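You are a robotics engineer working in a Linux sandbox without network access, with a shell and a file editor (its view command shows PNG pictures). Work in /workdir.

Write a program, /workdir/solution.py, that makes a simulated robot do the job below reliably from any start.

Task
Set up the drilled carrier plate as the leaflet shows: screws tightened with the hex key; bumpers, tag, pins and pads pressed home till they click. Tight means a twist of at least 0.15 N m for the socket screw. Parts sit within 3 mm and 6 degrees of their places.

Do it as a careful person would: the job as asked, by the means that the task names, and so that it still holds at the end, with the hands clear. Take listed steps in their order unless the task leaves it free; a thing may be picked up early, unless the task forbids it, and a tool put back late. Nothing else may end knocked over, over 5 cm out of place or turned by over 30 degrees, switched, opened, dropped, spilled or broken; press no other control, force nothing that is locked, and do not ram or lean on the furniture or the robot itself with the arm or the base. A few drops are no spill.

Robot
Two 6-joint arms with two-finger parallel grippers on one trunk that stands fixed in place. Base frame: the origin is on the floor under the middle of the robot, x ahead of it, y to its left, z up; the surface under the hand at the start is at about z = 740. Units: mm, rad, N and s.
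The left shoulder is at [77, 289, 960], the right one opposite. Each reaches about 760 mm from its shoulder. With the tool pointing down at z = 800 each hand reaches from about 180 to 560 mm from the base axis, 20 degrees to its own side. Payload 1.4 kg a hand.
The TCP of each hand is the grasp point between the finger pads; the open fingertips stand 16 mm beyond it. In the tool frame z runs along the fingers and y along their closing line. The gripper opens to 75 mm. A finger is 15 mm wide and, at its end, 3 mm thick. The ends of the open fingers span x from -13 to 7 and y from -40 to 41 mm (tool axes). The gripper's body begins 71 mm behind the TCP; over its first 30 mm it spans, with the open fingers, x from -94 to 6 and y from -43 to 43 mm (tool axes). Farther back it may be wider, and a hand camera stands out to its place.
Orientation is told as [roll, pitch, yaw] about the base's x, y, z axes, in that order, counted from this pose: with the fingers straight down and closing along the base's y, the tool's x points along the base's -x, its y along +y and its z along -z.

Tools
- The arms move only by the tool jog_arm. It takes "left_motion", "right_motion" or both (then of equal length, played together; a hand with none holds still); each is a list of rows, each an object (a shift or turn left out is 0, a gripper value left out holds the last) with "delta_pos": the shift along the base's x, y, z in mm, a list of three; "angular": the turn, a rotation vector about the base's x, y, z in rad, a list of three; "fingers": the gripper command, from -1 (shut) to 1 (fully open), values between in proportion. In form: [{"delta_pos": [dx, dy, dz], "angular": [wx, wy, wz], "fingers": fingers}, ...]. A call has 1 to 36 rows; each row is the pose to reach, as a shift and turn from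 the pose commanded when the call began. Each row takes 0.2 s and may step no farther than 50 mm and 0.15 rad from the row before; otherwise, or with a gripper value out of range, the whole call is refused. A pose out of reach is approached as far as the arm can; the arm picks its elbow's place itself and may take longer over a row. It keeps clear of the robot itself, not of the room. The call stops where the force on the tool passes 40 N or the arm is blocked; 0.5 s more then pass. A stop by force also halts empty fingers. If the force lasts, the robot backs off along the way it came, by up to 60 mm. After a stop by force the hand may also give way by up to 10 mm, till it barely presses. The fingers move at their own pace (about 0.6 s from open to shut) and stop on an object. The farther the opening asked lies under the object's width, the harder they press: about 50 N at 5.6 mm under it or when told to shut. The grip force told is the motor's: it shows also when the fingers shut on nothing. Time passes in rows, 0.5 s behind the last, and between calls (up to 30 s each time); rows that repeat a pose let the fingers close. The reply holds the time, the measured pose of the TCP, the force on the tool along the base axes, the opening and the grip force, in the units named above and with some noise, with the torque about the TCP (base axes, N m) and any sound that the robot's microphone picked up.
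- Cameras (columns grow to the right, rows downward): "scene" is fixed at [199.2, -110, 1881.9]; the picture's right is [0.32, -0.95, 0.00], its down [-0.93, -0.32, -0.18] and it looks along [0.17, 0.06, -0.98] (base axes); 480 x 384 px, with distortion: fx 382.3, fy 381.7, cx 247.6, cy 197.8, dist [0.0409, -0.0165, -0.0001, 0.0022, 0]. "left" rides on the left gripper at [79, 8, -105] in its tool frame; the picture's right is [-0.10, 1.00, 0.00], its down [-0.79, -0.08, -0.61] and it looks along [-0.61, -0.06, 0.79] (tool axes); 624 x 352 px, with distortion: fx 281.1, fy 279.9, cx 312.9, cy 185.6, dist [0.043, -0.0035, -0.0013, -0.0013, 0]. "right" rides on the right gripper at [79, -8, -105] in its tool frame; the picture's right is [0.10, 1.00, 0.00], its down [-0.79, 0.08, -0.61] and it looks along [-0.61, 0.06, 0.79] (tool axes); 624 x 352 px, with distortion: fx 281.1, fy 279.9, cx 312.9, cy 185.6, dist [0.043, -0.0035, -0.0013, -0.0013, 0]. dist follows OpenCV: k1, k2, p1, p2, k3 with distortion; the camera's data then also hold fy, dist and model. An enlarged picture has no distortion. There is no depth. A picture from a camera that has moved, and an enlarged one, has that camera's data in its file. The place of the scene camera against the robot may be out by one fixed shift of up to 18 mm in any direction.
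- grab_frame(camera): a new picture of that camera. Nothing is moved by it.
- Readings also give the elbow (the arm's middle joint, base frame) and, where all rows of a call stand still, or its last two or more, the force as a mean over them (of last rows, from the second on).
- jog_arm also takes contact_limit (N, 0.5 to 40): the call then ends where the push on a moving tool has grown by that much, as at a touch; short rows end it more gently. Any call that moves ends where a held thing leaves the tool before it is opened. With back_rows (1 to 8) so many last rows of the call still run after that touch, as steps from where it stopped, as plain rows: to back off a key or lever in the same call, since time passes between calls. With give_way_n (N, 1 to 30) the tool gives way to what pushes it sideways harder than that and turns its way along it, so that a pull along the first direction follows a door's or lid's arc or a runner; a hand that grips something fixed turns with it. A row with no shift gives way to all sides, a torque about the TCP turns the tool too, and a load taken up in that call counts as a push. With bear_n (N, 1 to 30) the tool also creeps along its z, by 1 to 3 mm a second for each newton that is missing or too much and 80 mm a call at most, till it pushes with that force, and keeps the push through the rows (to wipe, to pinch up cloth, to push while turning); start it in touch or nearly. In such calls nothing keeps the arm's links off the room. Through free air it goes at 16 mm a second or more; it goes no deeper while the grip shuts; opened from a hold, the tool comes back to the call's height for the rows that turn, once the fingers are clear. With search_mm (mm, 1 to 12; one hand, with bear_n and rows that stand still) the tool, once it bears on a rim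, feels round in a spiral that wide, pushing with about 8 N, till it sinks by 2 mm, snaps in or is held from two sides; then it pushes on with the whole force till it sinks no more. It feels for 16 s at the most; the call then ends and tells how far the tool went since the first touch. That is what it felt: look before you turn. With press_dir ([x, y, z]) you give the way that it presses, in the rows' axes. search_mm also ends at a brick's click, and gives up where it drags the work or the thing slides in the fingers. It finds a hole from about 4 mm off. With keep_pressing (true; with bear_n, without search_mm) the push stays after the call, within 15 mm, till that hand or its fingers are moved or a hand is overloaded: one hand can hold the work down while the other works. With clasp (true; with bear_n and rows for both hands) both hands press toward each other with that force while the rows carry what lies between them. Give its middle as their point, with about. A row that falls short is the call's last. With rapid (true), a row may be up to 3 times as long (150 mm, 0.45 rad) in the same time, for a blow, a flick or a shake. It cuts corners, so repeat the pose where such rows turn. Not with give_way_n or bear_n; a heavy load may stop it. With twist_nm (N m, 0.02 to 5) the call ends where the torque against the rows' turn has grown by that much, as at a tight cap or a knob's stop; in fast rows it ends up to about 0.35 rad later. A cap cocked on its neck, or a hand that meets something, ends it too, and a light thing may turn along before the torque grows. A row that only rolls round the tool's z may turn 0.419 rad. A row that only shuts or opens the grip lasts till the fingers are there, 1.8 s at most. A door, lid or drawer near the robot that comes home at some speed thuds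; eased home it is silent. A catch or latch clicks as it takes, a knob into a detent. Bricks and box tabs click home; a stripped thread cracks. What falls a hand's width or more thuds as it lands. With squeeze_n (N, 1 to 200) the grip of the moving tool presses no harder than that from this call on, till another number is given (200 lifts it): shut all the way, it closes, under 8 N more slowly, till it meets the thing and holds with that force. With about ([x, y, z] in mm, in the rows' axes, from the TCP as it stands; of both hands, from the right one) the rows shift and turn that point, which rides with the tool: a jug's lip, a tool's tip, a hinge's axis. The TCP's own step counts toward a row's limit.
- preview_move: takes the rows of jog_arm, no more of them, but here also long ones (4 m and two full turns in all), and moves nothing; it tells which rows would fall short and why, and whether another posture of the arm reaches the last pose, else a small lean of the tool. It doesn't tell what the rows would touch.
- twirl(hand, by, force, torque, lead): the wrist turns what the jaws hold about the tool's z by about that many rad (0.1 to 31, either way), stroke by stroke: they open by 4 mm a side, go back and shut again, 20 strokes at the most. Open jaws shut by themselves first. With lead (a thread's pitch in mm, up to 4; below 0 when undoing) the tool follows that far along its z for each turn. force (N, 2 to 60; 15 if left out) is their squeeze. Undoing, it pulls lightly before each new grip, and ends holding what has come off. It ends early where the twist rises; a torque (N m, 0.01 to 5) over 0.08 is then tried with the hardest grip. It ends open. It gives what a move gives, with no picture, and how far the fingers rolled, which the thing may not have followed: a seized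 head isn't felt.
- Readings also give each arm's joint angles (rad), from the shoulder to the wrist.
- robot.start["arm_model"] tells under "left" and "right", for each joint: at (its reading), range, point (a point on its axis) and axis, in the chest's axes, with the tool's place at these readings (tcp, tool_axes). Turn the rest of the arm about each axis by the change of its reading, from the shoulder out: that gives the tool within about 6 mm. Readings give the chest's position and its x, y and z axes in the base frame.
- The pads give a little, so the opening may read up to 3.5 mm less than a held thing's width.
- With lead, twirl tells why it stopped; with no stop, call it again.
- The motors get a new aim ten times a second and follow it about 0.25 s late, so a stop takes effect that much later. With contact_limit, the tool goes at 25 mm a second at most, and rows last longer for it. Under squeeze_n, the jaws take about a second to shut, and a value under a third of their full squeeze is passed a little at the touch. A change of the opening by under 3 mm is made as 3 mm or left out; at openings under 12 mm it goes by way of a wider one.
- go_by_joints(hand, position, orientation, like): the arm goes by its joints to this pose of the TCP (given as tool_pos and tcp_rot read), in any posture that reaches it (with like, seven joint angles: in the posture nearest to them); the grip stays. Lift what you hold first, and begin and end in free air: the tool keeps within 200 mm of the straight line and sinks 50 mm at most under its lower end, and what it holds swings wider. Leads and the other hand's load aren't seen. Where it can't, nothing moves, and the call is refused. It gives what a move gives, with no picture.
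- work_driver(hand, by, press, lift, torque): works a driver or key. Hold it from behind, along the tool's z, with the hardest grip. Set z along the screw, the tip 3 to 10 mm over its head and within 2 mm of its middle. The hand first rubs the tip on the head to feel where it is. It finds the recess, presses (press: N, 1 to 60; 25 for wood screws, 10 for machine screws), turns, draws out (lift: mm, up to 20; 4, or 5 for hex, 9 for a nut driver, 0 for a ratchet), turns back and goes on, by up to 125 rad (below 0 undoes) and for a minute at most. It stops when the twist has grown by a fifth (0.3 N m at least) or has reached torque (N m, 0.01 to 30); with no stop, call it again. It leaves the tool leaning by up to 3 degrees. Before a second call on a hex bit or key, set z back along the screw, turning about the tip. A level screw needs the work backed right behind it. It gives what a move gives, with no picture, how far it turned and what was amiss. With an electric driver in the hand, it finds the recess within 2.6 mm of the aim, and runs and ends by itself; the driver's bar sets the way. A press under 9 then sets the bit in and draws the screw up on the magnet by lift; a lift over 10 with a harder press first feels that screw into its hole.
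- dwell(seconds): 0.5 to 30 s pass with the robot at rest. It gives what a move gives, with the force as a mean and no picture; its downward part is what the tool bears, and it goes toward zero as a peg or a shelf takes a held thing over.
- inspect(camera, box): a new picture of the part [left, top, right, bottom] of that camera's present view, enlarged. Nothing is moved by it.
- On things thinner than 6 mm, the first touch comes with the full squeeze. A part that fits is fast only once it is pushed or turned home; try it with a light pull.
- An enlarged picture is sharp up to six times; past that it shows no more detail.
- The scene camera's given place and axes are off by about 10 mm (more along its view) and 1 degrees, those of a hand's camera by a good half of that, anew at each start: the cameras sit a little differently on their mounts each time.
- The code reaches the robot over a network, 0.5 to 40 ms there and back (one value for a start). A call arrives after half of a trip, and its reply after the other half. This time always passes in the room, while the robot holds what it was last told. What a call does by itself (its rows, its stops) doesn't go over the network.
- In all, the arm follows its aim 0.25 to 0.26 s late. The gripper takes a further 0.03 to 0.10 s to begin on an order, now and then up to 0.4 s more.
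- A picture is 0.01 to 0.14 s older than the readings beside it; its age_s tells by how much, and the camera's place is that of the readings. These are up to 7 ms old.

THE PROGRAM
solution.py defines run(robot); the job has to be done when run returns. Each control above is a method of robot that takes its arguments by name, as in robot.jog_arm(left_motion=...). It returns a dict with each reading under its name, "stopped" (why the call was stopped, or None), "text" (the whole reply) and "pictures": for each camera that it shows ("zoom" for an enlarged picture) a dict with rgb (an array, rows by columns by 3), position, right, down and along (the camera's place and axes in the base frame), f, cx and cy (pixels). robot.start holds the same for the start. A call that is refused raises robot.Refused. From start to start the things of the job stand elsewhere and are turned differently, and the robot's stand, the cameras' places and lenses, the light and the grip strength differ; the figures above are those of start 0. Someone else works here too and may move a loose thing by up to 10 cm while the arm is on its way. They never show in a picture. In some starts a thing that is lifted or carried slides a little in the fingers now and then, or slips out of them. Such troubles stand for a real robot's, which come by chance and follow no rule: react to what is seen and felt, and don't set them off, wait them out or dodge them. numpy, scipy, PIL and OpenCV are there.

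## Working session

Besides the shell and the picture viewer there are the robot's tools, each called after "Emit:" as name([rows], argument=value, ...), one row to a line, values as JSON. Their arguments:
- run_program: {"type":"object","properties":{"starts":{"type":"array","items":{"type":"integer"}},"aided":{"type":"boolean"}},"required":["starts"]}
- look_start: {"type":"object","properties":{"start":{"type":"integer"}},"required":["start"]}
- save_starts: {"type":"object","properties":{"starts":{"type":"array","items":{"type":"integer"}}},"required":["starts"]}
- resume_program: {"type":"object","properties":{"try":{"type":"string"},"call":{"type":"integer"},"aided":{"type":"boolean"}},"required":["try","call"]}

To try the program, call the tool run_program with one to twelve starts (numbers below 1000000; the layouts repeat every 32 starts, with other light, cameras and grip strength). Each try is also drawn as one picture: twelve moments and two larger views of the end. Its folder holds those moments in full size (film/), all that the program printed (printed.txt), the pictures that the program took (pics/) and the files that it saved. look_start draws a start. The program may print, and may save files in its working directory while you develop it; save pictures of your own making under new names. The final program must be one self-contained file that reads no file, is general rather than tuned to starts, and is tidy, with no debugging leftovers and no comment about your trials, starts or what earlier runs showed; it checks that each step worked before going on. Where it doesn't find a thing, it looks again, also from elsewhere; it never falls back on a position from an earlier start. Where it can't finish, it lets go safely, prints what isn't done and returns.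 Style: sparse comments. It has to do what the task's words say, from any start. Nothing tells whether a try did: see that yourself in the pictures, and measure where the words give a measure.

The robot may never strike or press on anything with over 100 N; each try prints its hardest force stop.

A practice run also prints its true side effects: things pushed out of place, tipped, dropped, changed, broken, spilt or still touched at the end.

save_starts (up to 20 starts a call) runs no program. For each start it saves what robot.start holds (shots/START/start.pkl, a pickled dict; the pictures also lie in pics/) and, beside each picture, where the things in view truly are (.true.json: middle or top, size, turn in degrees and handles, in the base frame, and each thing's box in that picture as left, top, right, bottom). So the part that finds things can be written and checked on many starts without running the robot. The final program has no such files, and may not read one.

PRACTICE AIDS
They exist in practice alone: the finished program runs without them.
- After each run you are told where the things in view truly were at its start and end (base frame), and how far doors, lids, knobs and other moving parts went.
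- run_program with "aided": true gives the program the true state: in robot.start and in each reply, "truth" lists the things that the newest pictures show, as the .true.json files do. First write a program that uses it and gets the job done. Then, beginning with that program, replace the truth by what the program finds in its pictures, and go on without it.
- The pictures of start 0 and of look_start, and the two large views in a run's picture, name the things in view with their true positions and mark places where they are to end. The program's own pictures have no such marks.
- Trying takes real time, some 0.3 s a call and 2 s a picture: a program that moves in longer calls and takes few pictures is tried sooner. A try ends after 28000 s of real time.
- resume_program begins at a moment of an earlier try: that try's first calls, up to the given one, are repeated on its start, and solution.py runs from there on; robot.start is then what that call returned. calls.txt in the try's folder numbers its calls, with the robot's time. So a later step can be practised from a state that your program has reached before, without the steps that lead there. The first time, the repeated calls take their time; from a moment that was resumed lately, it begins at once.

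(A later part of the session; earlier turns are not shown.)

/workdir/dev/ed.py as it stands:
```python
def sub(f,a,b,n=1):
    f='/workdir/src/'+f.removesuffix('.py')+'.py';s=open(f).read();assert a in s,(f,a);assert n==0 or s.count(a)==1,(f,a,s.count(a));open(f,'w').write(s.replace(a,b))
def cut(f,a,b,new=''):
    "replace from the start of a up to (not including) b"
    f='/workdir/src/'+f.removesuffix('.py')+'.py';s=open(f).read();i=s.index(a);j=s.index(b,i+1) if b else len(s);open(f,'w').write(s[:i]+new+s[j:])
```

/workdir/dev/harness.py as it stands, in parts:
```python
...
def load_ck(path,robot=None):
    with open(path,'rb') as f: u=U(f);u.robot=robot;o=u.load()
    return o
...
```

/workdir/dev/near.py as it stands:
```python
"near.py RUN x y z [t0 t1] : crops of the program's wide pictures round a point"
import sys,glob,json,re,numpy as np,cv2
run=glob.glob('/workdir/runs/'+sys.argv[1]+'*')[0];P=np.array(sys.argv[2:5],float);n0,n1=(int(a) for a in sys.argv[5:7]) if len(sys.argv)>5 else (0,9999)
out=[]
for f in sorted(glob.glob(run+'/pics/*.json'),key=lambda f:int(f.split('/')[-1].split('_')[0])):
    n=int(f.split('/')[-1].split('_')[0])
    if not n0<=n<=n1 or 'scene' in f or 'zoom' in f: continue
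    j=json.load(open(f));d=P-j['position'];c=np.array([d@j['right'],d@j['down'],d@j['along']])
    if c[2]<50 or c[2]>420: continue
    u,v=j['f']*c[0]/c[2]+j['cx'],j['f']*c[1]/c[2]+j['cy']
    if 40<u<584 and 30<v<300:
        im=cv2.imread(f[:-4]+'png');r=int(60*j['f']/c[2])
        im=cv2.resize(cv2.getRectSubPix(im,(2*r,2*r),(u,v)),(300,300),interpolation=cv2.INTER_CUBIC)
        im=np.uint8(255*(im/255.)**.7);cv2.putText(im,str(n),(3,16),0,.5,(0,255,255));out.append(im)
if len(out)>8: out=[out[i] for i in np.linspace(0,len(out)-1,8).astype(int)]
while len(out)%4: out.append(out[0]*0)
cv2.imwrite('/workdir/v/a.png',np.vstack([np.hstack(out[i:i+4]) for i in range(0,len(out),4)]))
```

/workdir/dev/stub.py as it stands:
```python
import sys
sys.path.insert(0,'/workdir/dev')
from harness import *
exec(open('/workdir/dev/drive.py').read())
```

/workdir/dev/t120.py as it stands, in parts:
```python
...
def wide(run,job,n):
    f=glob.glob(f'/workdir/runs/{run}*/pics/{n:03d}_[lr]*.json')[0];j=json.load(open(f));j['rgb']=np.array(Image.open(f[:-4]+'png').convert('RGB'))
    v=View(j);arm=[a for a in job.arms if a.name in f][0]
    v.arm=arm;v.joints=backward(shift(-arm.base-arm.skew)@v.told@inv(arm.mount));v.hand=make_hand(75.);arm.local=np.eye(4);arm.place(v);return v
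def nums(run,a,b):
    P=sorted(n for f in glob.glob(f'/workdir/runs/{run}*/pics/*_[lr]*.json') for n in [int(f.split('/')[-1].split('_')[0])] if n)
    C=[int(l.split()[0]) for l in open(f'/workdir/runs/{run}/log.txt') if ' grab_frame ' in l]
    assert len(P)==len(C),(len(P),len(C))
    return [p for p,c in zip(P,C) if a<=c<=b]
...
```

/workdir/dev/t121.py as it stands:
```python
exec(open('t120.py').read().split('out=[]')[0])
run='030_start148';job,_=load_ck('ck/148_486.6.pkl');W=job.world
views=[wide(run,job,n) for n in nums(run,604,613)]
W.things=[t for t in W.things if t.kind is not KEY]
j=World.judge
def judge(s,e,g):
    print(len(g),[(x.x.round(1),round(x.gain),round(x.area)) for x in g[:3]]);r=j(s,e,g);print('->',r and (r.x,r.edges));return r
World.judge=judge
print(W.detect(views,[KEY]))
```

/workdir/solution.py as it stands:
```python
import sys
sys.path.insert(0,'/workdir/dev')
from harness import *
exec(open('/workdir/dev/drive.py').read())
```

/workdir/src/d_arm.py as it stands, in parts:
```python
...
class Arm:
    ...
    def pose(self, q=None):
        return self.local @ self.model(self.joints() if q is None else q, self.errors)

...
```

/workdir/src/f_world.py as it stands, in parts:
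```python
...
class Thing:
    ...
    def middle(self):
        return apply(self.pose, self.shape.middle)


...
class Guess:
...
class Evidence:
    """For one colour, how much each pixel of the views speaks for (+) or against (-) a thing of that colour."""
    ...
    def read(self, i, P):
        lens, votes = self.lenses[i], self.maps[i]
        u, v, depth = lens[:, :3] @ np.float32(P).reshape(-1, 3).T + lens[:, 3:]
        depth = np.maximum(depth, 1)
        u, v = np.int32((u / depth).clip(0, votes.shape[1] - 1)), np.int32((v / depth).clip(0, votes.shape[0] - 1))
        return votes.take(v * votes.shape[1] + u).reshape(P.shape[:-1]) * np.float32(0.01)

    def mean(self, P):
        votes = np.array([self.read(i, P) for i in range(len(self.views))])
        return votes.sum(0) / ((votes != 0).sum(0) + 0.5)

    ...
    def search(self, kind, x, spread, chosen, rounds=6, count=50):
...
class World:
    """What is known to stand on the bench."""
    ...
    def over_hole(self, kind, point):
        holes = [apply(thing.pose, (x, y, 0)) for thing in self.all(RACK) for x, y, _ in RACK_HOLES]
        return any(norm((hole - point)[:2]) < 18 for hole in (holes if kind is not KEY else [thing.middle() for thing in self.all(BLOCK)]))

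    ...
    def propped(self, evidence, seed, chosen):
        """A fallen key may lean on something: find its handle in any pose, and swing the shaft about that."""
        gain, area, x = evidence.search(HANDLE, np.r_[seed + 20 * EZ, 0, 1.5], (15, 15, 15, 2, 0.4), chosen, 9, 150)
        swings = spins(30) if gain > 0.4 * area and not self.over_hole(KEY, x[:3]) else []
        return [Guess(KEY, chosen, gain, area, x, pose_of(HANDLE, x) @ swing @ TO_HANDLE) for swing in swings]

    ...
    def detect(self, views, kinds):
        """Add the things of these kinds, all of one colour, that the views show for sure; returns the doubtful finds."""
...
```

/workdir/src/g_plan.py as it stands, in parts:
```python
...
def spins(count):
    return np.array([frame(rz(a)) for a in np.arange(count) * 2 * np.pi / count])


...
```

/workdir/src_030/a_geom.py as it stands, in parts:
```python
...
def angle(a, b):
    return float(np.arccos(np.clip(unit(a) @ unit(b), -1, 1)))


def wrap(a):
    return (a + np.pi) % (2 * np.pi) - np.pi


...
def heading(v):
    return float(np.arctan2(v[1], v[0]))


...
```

View /workdir/v/a.png

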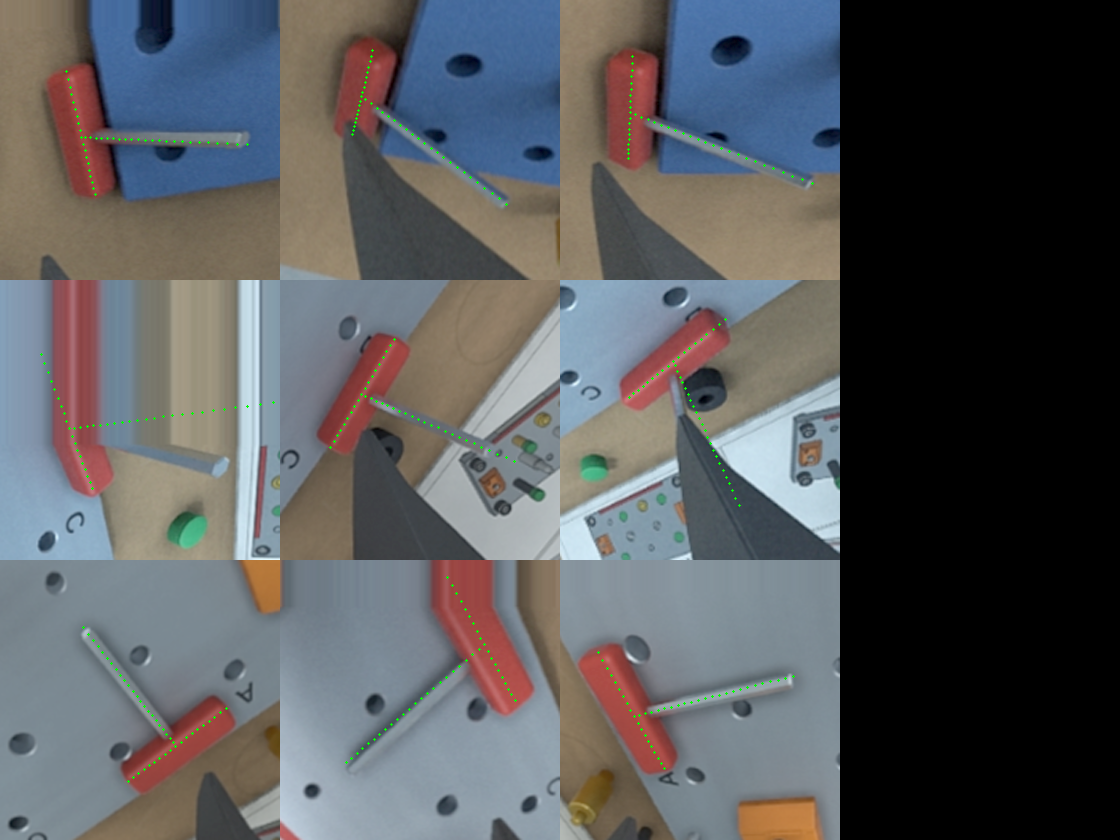

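```bash
cd /workdir/dev; export OMP_NUM_THREADS=1 OPENBLAS_NUM_THREADS=1; cat >> t121.py <<'EOF'
e=Evidence(W,views,'red',W.things)
for v in views: print(v.pose[:3,3].round())
g=np.mgrid[380:520:4,-20:220:4,770:830:4].reshape(3,-1).T*1.;m=e.mean(g);print(g[np.argsort(-m)[:300]].mean(0),m.max(),(m>.5).sum())
for i in range(3): print(e.read(i,g).max(),(e.read(i,g)>0).sum())
EOF
python t121.py | cut -c1-260
```

```text
0 []
-> None
26 [(array([449.7, 203.7, 775. ,  -0.9,   1.5]), 148, 1700), (array([437.4, 194.3, 775. ,   1. ,   1.5]), -677, 3212), (array([459.4, 159. , 830.9,  -2.4,   1.8]), 750, 1408)]
-> (array([459.41, 159.01, 830.93,  -2.41,   1.83]), 0.21436692980603803)
32 [(array([324.3,  15. , 747. ,   1.5,   1.5]), 16, 25), (array([326.3,  15. , 747. ,   2.2,   1.5]), 0, 0), (array([365. ,  26.3, 794.4,  -1.4,   3.1]), 75, 91)]
-> (array([364.98,  26.32, 794.45,  -1.39,   3.12]), 0.6881687008978377)
0 []
-> None
11 [(array([332.5,  59.8, 732.8,   1.7,   2.8]), 36, 44), (array([332.5,  59.8, 732.8,   1.7,   2.8]), 36, 44), (array([332.5,  59.8, 732.8,   1.7,   2.8]), 36, 44)]
-> (array([332.52,  59.79, 732.81,   1.75,   2.76]), 0.05151487430052508)
0 []
-> None
0 []
-> None
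0 []
-> None
18 [(array([342. ,  50.6, 767.7,   3. ,   1.8]), 59, 87), (array([342. ,  50.6, 767.7,   3. ,   1.8]), 59, 87), (array([342. ,  50.6, 767.7,   3. ,   1.8]), 59, 87)]
-> (array([342.04,  50.64, 767.68,   3.03,   1.83]), 0.2692738037486395)
0 []
-> None
[]
[ 373.   60. 1012.]
[346. 111. 986.]
[ 503.  -32. 1013.]
[ 372. -333. 1008.]
[438.24 145.19 801.81] 0.8657142775399345 259
1.01 3116
1.01 3496
1.01 2449
```

```bash
cd /workdir/dev; export OMP_NUM_THREADS=1 OPENBLAS_NUM_THREADS=1; cat >> t121.py <<'EOF'
p=World.propped
def pr(s,e,seed,ch):
    print('seed',seed,ch,e.search(HANDLE, np.r_[seed + 20 * EZ, 0, 1.5], (15, 15, 15, 2, 0.4), ch, 9, 150));return []
World.propped=pr;World.judge=lambda *a:None
W.detect(views,[KEY])
for t in(1.5,1.0,.5):
  print(e.search(HANDLE,np.r_[438,145,802,0,t],(8,8,8,2,.5),[0,1,2],12,200))
EOF
python t121.py | cut -c1-260 | tail -14; python near.py 030_start148 438 145 802 656 690
```

```text
1.01 2449
seed [431.69 146.37 768.  ] [np.int64(1), np.int64(0), np.int64(2)] (np.float64(874.4957414709836), np.float64(2395.6143876014967), array([461.82, 158.05, 759.92,  -1.36,   0.64]))
seed [459.45 158.91 768.  ] [np.int64(1), np.int64(0), np.int64(2)] (np.float64(749.9572096481862), np.float64(1408.1863726290592), array([459.41, 159.01, 830.93,  -2.41,   1.83]))
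seed [374.33   9.24 768.  ] [np.int64(2), np.int64(3)] (np.float64(75.14811383734406), np.float64(91.19597475730659), array([364.98,  26.32, 794.45,  -1.39,   3.12]))
seed [364.47 105.07 740.  ] [np.int64(2), np.int64(1), np.int64(0)] (np.float64(26.29014784637606), np.float64(94.2880249447933), array([364.52,  38.02, 759.1 ,  -1.06,   0.94]))
seed [360.94  80.99 740.  ] [np.int64(2), np.int64(3)] (np.float64(35.939492304068196), np.float64(43.80290531202738), array([332.52,  59.79, 732.81,   1.75,   2.76]))
seed [370.85 189.21 768.  ] [np.int64(1), np.int64(0), np.int64(2)] (np.float64(0.40478232699414995), np.float64(48.529439780798626), array([285.07, 186.45, 774.33,  -1.  ,   0.87]))
seed [377.48  53.31 768.  ] [np.int64(2), np.int64(1), np.int64(0), np.int64(3)] (np.float64(31.33438794159028), np.float64(82.45757300533151), array([344.53,  48.99, 784.38,  -0.12,   1.61]))
seed [371.39 161.21 768.  ] [np.int64(1), np.int64(0), np.int64(2)] (np.float64(164.03897664306487), np.float64(1042.7951073394404), array([352.13, 113.35, 722.28,   3.15,   2.63]))
seed [371.93 133.22 768.  ] [np.int64(0), np.int64(1), np.int64(2)] (np.float64(58.70983542453307), np.float64(86.94411307944765), array([342.04,  50.64, 767.68,   3.03,   1.83]))
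seed [470.85 -16.9  768.  ] [np.int64(2), np.int64(0), np.int64(1)] (np.float64(20.251687244322873), np.float64(2458.187673737775), array([461.7 , -19.53, 757.89,  -4.56,   0.35]))
(np.float64(787.6479600955906), np.float64(1570.6483496172655), array([457.38, 159.51, 831.55,  -2.37,   1.84]))
(np.float64(925.3660223177963), np.float64(2196.1899034738058), array([442.77, 150.83, 799.8 ,  -1.68,   0.39]))
(np.float64(935.7898640060439), np.float64(2253.1658239257767), array([441.85, 150.79, 801.32,  -1.63,   0.38]))
```

View /workdir/v/a.png

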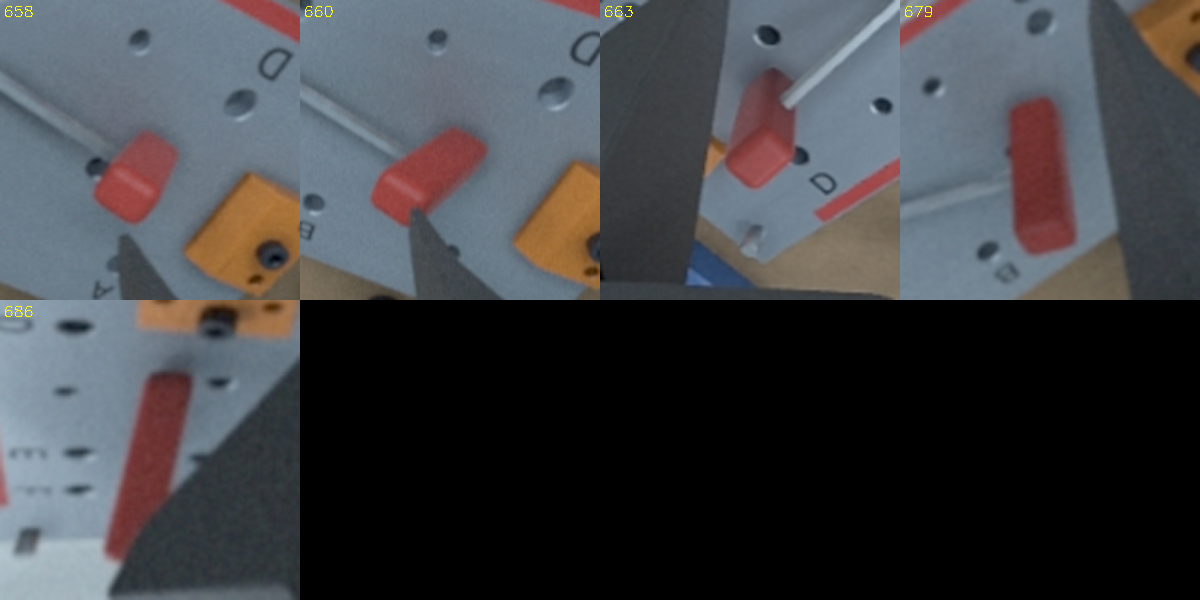

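```bash
cd /workdir/dev; export OMP_NUM_THREADS=1 OPENBLAS_NUM_THREADS=1; python - <<'EOF'
from ed import *
cut('f_world','''        gain, area, x = evidence.search(HANDLE''','''        return [Guess(KEY, chosen''','''        gain, area, x = max((evidence.search(HANDLE, np.r_[seed + height * EZ, 0, tilt], (10, 10, 8, 2, 0.4), chosen, 10, 150)
                             for height, tilt in ((12, 1.5), (25, 1.2), (35, 0.4))), key=lambda found: found[0])
        swings = spins(30) if gain > max(0.3 * area, 200) and not self.over_hole(KEY, x[:3]) else []
''')
EOF
python t120.py "[('030_start152','152_524.9',504,512),('030_start148','148_486.6',604,613),('030_start129','129_404.5',658,668)]" 3; cat drive.py; cat plan.py
```

```text
030_start152 [555, 557, 559] 2.6s [(array([538., 406., 779.]), 126, np.float64(0.89), 0.45, np.True_)]
030_start148 [658, 660, 663] 11.5s [(array([438., 113., 789.]), 68, np.float64(0.42), 0.45, np.False_), (array([438., 113., 789.]), 68, np.float64(0.41), 0.45, np.False_)]
030_start129 [712, 715, 718] 4.0s [(array([530., -14., 780.]), 95, np.float64(0.84), 0.41, np.True_)]
exec(open('/workdir/dev/plan.py').read())
def hook(tag,job,*a):
    if tag in('seat','screws','survey'): checkpoint(job,tag)
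    if tag=='survey':
        print('survey',f"t {job.link.reply['t']:.0f}",check_world(job.world,startno()%32));select(job)
HOOKS.append(hook)
def run(robot):
    job,spy=restore(robot);LIMIT[0]=robot.start['t']+SPAN
    try:
        if job is None: job=Job(spy);job.run()
        else: job.survey=lambda:None;steps=job.steps;lib.make_steps=lambda w:steps;job.run()
    except Abort: print('ABORT')
    finally:
        print(f"t {spy.t:.0f} calls {spy.n} cpu {time.process_time():.0f}")
SPAN=2350
LAYKEY=(129,139,148)
def select(job): pass
def lay_key(tag,job,*a):
    if tag=='screws' and startno() in LAYKEY:
        key=job.world.all(KEY)[0];stand=KeyStand(job.world,key);print('LAYING KEY',round(job.link.reply['t']))
        def lay():
            job.take_key(key,job.steps[1]);job.free_hands();job.world.things.remove(key);job.search(key.middle())
        job.persist(lay,tries=1);print('returned',job.persist(job.return_key,stand),round(job.link.reply['t']))
HOOKS.append(lay_key)
```

View /workdir/v/a.png

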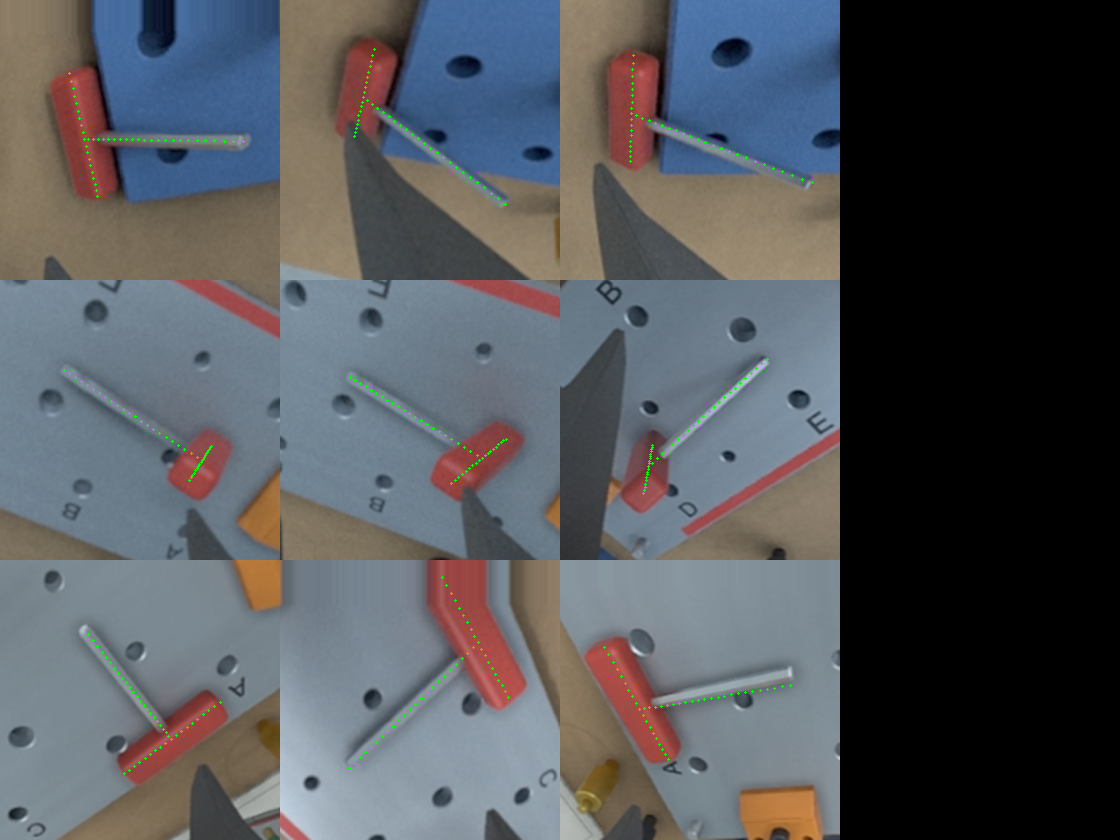

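```bash
cd /workdir/dev; export OMP_NUM_THREADS=1 OPENBLAS_NUM_THREADS=1; cat > t122.py <<'EOF'
exec(open('t120.py').read().split('out=[]')[0])
for d in sorted(glob.glob(f'/workdir/runs/{sys.argv[1]}_start*')):
    run=d.split('/')[-1];st=run.split('start')[1];m=re.search(r'CK survey call (\d+) t (\S+)',open(d+'/log.txt').read())
    job,_=load_ck(f'ck/{st}_{m[2]}.pkl');W=job.world;old=W.all(KEY)[0]
    try: views=[wide(run,job,n) for n in nums(run,1,int(m[1]))]
    except AssertionError as e: print(run,e);continue
    W.things=W.all(LEAFLET,TRAY,RACK,BLOCK);t0=time.time();dd=W.detect(views,[KEY])
    print(run,len(views),f'{time.time()-t0:.1f}s',old.sure,[((t.middle()-old.middle()).round(),round(np.degrees(angle(t.pose[:3,2],EZ))),round(np.degrees(wrap(2*(heading(t.pose[:3,0])-heading(old.pose[:3,0]))))/2),round(float(t.fill),2),round(t.edges,2),bool(t.sure)) for t in W.all(KEY)+dd],flush=True)
EOF
python t122.py 030 > /tmp/a.txt & python t122.py 027 > /tmp/b.txt; wait; cat /tmp/a.txt /tmp/b.txt | cut -c1-220
```

```text
030_start129 39 2.0s True [(array([ 0., -1., -0.]), 0, 0, 0.83, 0.45, True)]
030_start131 39 2.5s True [(array([-0.,  2.,  0.]), 0, 0, 0.81, 0.46, True)]
030_start133 37 1.1s True [(array([-0., -1.,  0.]), 0, 0, 0.65, 0.43, True)]
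030_start135 41 1.2s True [(array([-0.,  1., -0.]), 0, 0, 0.77, 0.39, True)]
030_start137 39 1.7s True [(array([ 0.,  0., -0.]), 0, 0, 0.83, 0.49, True), (array([-18.,  -2.,  -9.]), 86, 0, 0.29, 0.09, False)]
030_start138 42 1.3s True [(array([ 0., -1.,  0.]), 0, 0, 0.82, 0.39, True)]
030_start139 40 1.3s True [(array([-0., -1.,  0.]), 0, 0, 0.82, 0.49, True)]
030_start143 38 1.9s True [(array([ 1., -2.,  0.]), 0, 0, 0.75, 0.42, True)]
030_start144 37 1.6s True [(array([ 0., -2., -0.]), 0, 0, 0.72, 0.42, True)]
030_start148 38 1.2s True [(array([0., 0., 0.]), 0, 0, 0.78, 0.41, True)]
030_start152 37 1.8s True [(array([ 0., -1., -0.]), 0, 0, 0.8, 0.47, True)]
030_start154 37 1.0s True [(array([ 0., -2.,  0.]), 0, 0, 0.78, 0.38, True)]
027_start65 42 7.1s True [(array([-0.,  1., -0.]), 0, 0, 0.8, 0.37, False), (array([-0.,  1., -0.]), 0, 0, 0.8, 0.37, False), (array([ 1.,  1., -4.]), 0, 0, 0.76, 0.26, False), (array([ 6., -1., -4.]), 0, 0, 0.77, 0.34, 
027_start67 37 1.1s True [(array([ 0., -1., -0.]), 0, 0, 0.84, 0.42, True)]
027_start68 41 1.2s True [(array([ 0., -0.,  0.]), 0, 0, 0.82, 0.39, True)]
027_start73 43 3.0s True [(array([ 0., -1.,  0.]), 0, 0, 0.86, 0.46, True), (array([-29.,   5.,  -9.]), 86, -18, 0.43, 0.05, False)]
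027_start74 38 2.5s True [(array([ 0.,  0., -0.]), 0, 0, 0.82, 0.4, True), (array([-11.,  -0.,  -9.]), 86, 4, 0.43, 0.07, False)]
027_start75 41 1.7s True [(array([ 1., -2., -0.]), 0, 0, 0.81, 0.47, True)]
027_start78 39 8.0s True [(array([ 0., -1.,  0.]), 0, 0, 0.81, 0.37, False), (array([ 0., -2.,  0.]), 0, 0, 0.81, 0.37, False), (array([ 4., -4., -4.]), 0, -5, 0.73, 0.24, False), (array([ 3., -0., -4.]), 0, 0, 0.71, 0.2
027_start80 42 6.1s False [(array([ 0., -0.,  0.]), 0, 0, 0.82, 0.36, False), (array([ 0., -0.,  0.]), 0, 0, 0.82, 0.36, False), (array([ 3., -6., -4.]), 0, -1, 0.64, 0.24, False), (array([ 5., -3., -4.]), 0, -1, 0.75, 0
027_start85 40 1.1s True [(array([1., 2., 0.]), 0, 0, 0.83, 0.39, True)]
027_start90 39 9.7s True [(array([-4.,  8., -9.]), 86, -16, 0.43, 0.06, False), (array([-0., -1.,  0.]), 0, 0, 0.84, 0.36, False), (array([-6.,  3., -9.]), 86, -17, 0.38, 0.08, False), (array([-7.,  5., -9.]), 86, -21, 0
027_start92 39 2.1s True [(array([0., 1., 0.]), 0, 0, 0.82, 0.47, True), (array([-15., -17.,  -9.]), 86, 0, 0.25, 0.07, False), (array([-16., -24.,  -9.]), 86, 28, 0.22, 0.04, False)]
027_start94 38 2.2s True [(array([-0.,  0.,  0.]), 0, 0, 0.72, 0.39, True)]
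```

```bash
cd /workdir/dev; export OMP_NUM_THREADS=1 OPENBLAS_NUM_THREADS=1; (timeout 500 python mock.py 7 0 2 6 > /tmp/a.txt 2>&1 &  timeout 500 python mock.py -f 0.04 8 12 13 > /tmp/b.txt 2>&1; wait); cut -c1-230 /tmp/a.txt; grep -v "^   \*" /tmp/b.txt | cut -c1-200
```

```text
--- 7 [505. 139.]
The plate is set up.
    sim 1125s calls 560 pics 267 cpu 36s screw:_l7^r81>30=10 screw:_l27^r35^l80>0=14 bumper:_r45>45=5
--- 0 [457.  40.]
The plate is set up.
    sim 1034s calls 507 pics 244 cpu 39s screw:_r22^l55>0=8
--- 2 [503.  45.]
The plate is set up.
    sim 1065s calls 522 pics 251 cpu 38s 
--- 6 [399.  95.]
The plate is set up.
    sim 1015s calls 497 pics 244 cpu 30s screw:_r38>45=6 screw:_l25^r45^l65>0=13
--- 8 [547. 103.]
the right screw is not seen in its hole
force
The plate is set up.
    sim 1214s calls 599 pics 286 cpu 45s end guide:_r55_r15>15=9 screw:_l38>45=7 screw:_l7^r45^l80>0=12 hex key:_l45>45=5 bumper:_r45>45=5 black post:_l55>55=8 black post:_l55>55=8
--- 12 [439.   7.]
force
force
force
The plate is set up.
    sim 1158s calls 538 pics 265 cpu 41s screw:_l33>50=7 screw:_l38>45=8
--- 13 [490.  61.]
force
force
force
the held thing left the tool
force
force
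force
The plate is set up.
    sim 1396s calls 659 pics 323 cpu 55s screw:_l36>45=5 screw:_l17^r39>0=10 hex key:_r19^l38>30=10
```

```bash
cd /workdir/dev; cat > plan.py <<'EOF'
SPAN=2350
def select(job): pass
EOF
cd ..; cmp solution.py dev/stub.py && echo stub ok; rm -rf src_031; cp -r src src_031; du -sh runs | cut -f1; df -h /workdir | tail -1
```

```text
stub ok
14G
/dev/vda        252G   22G   60G  27% /
```

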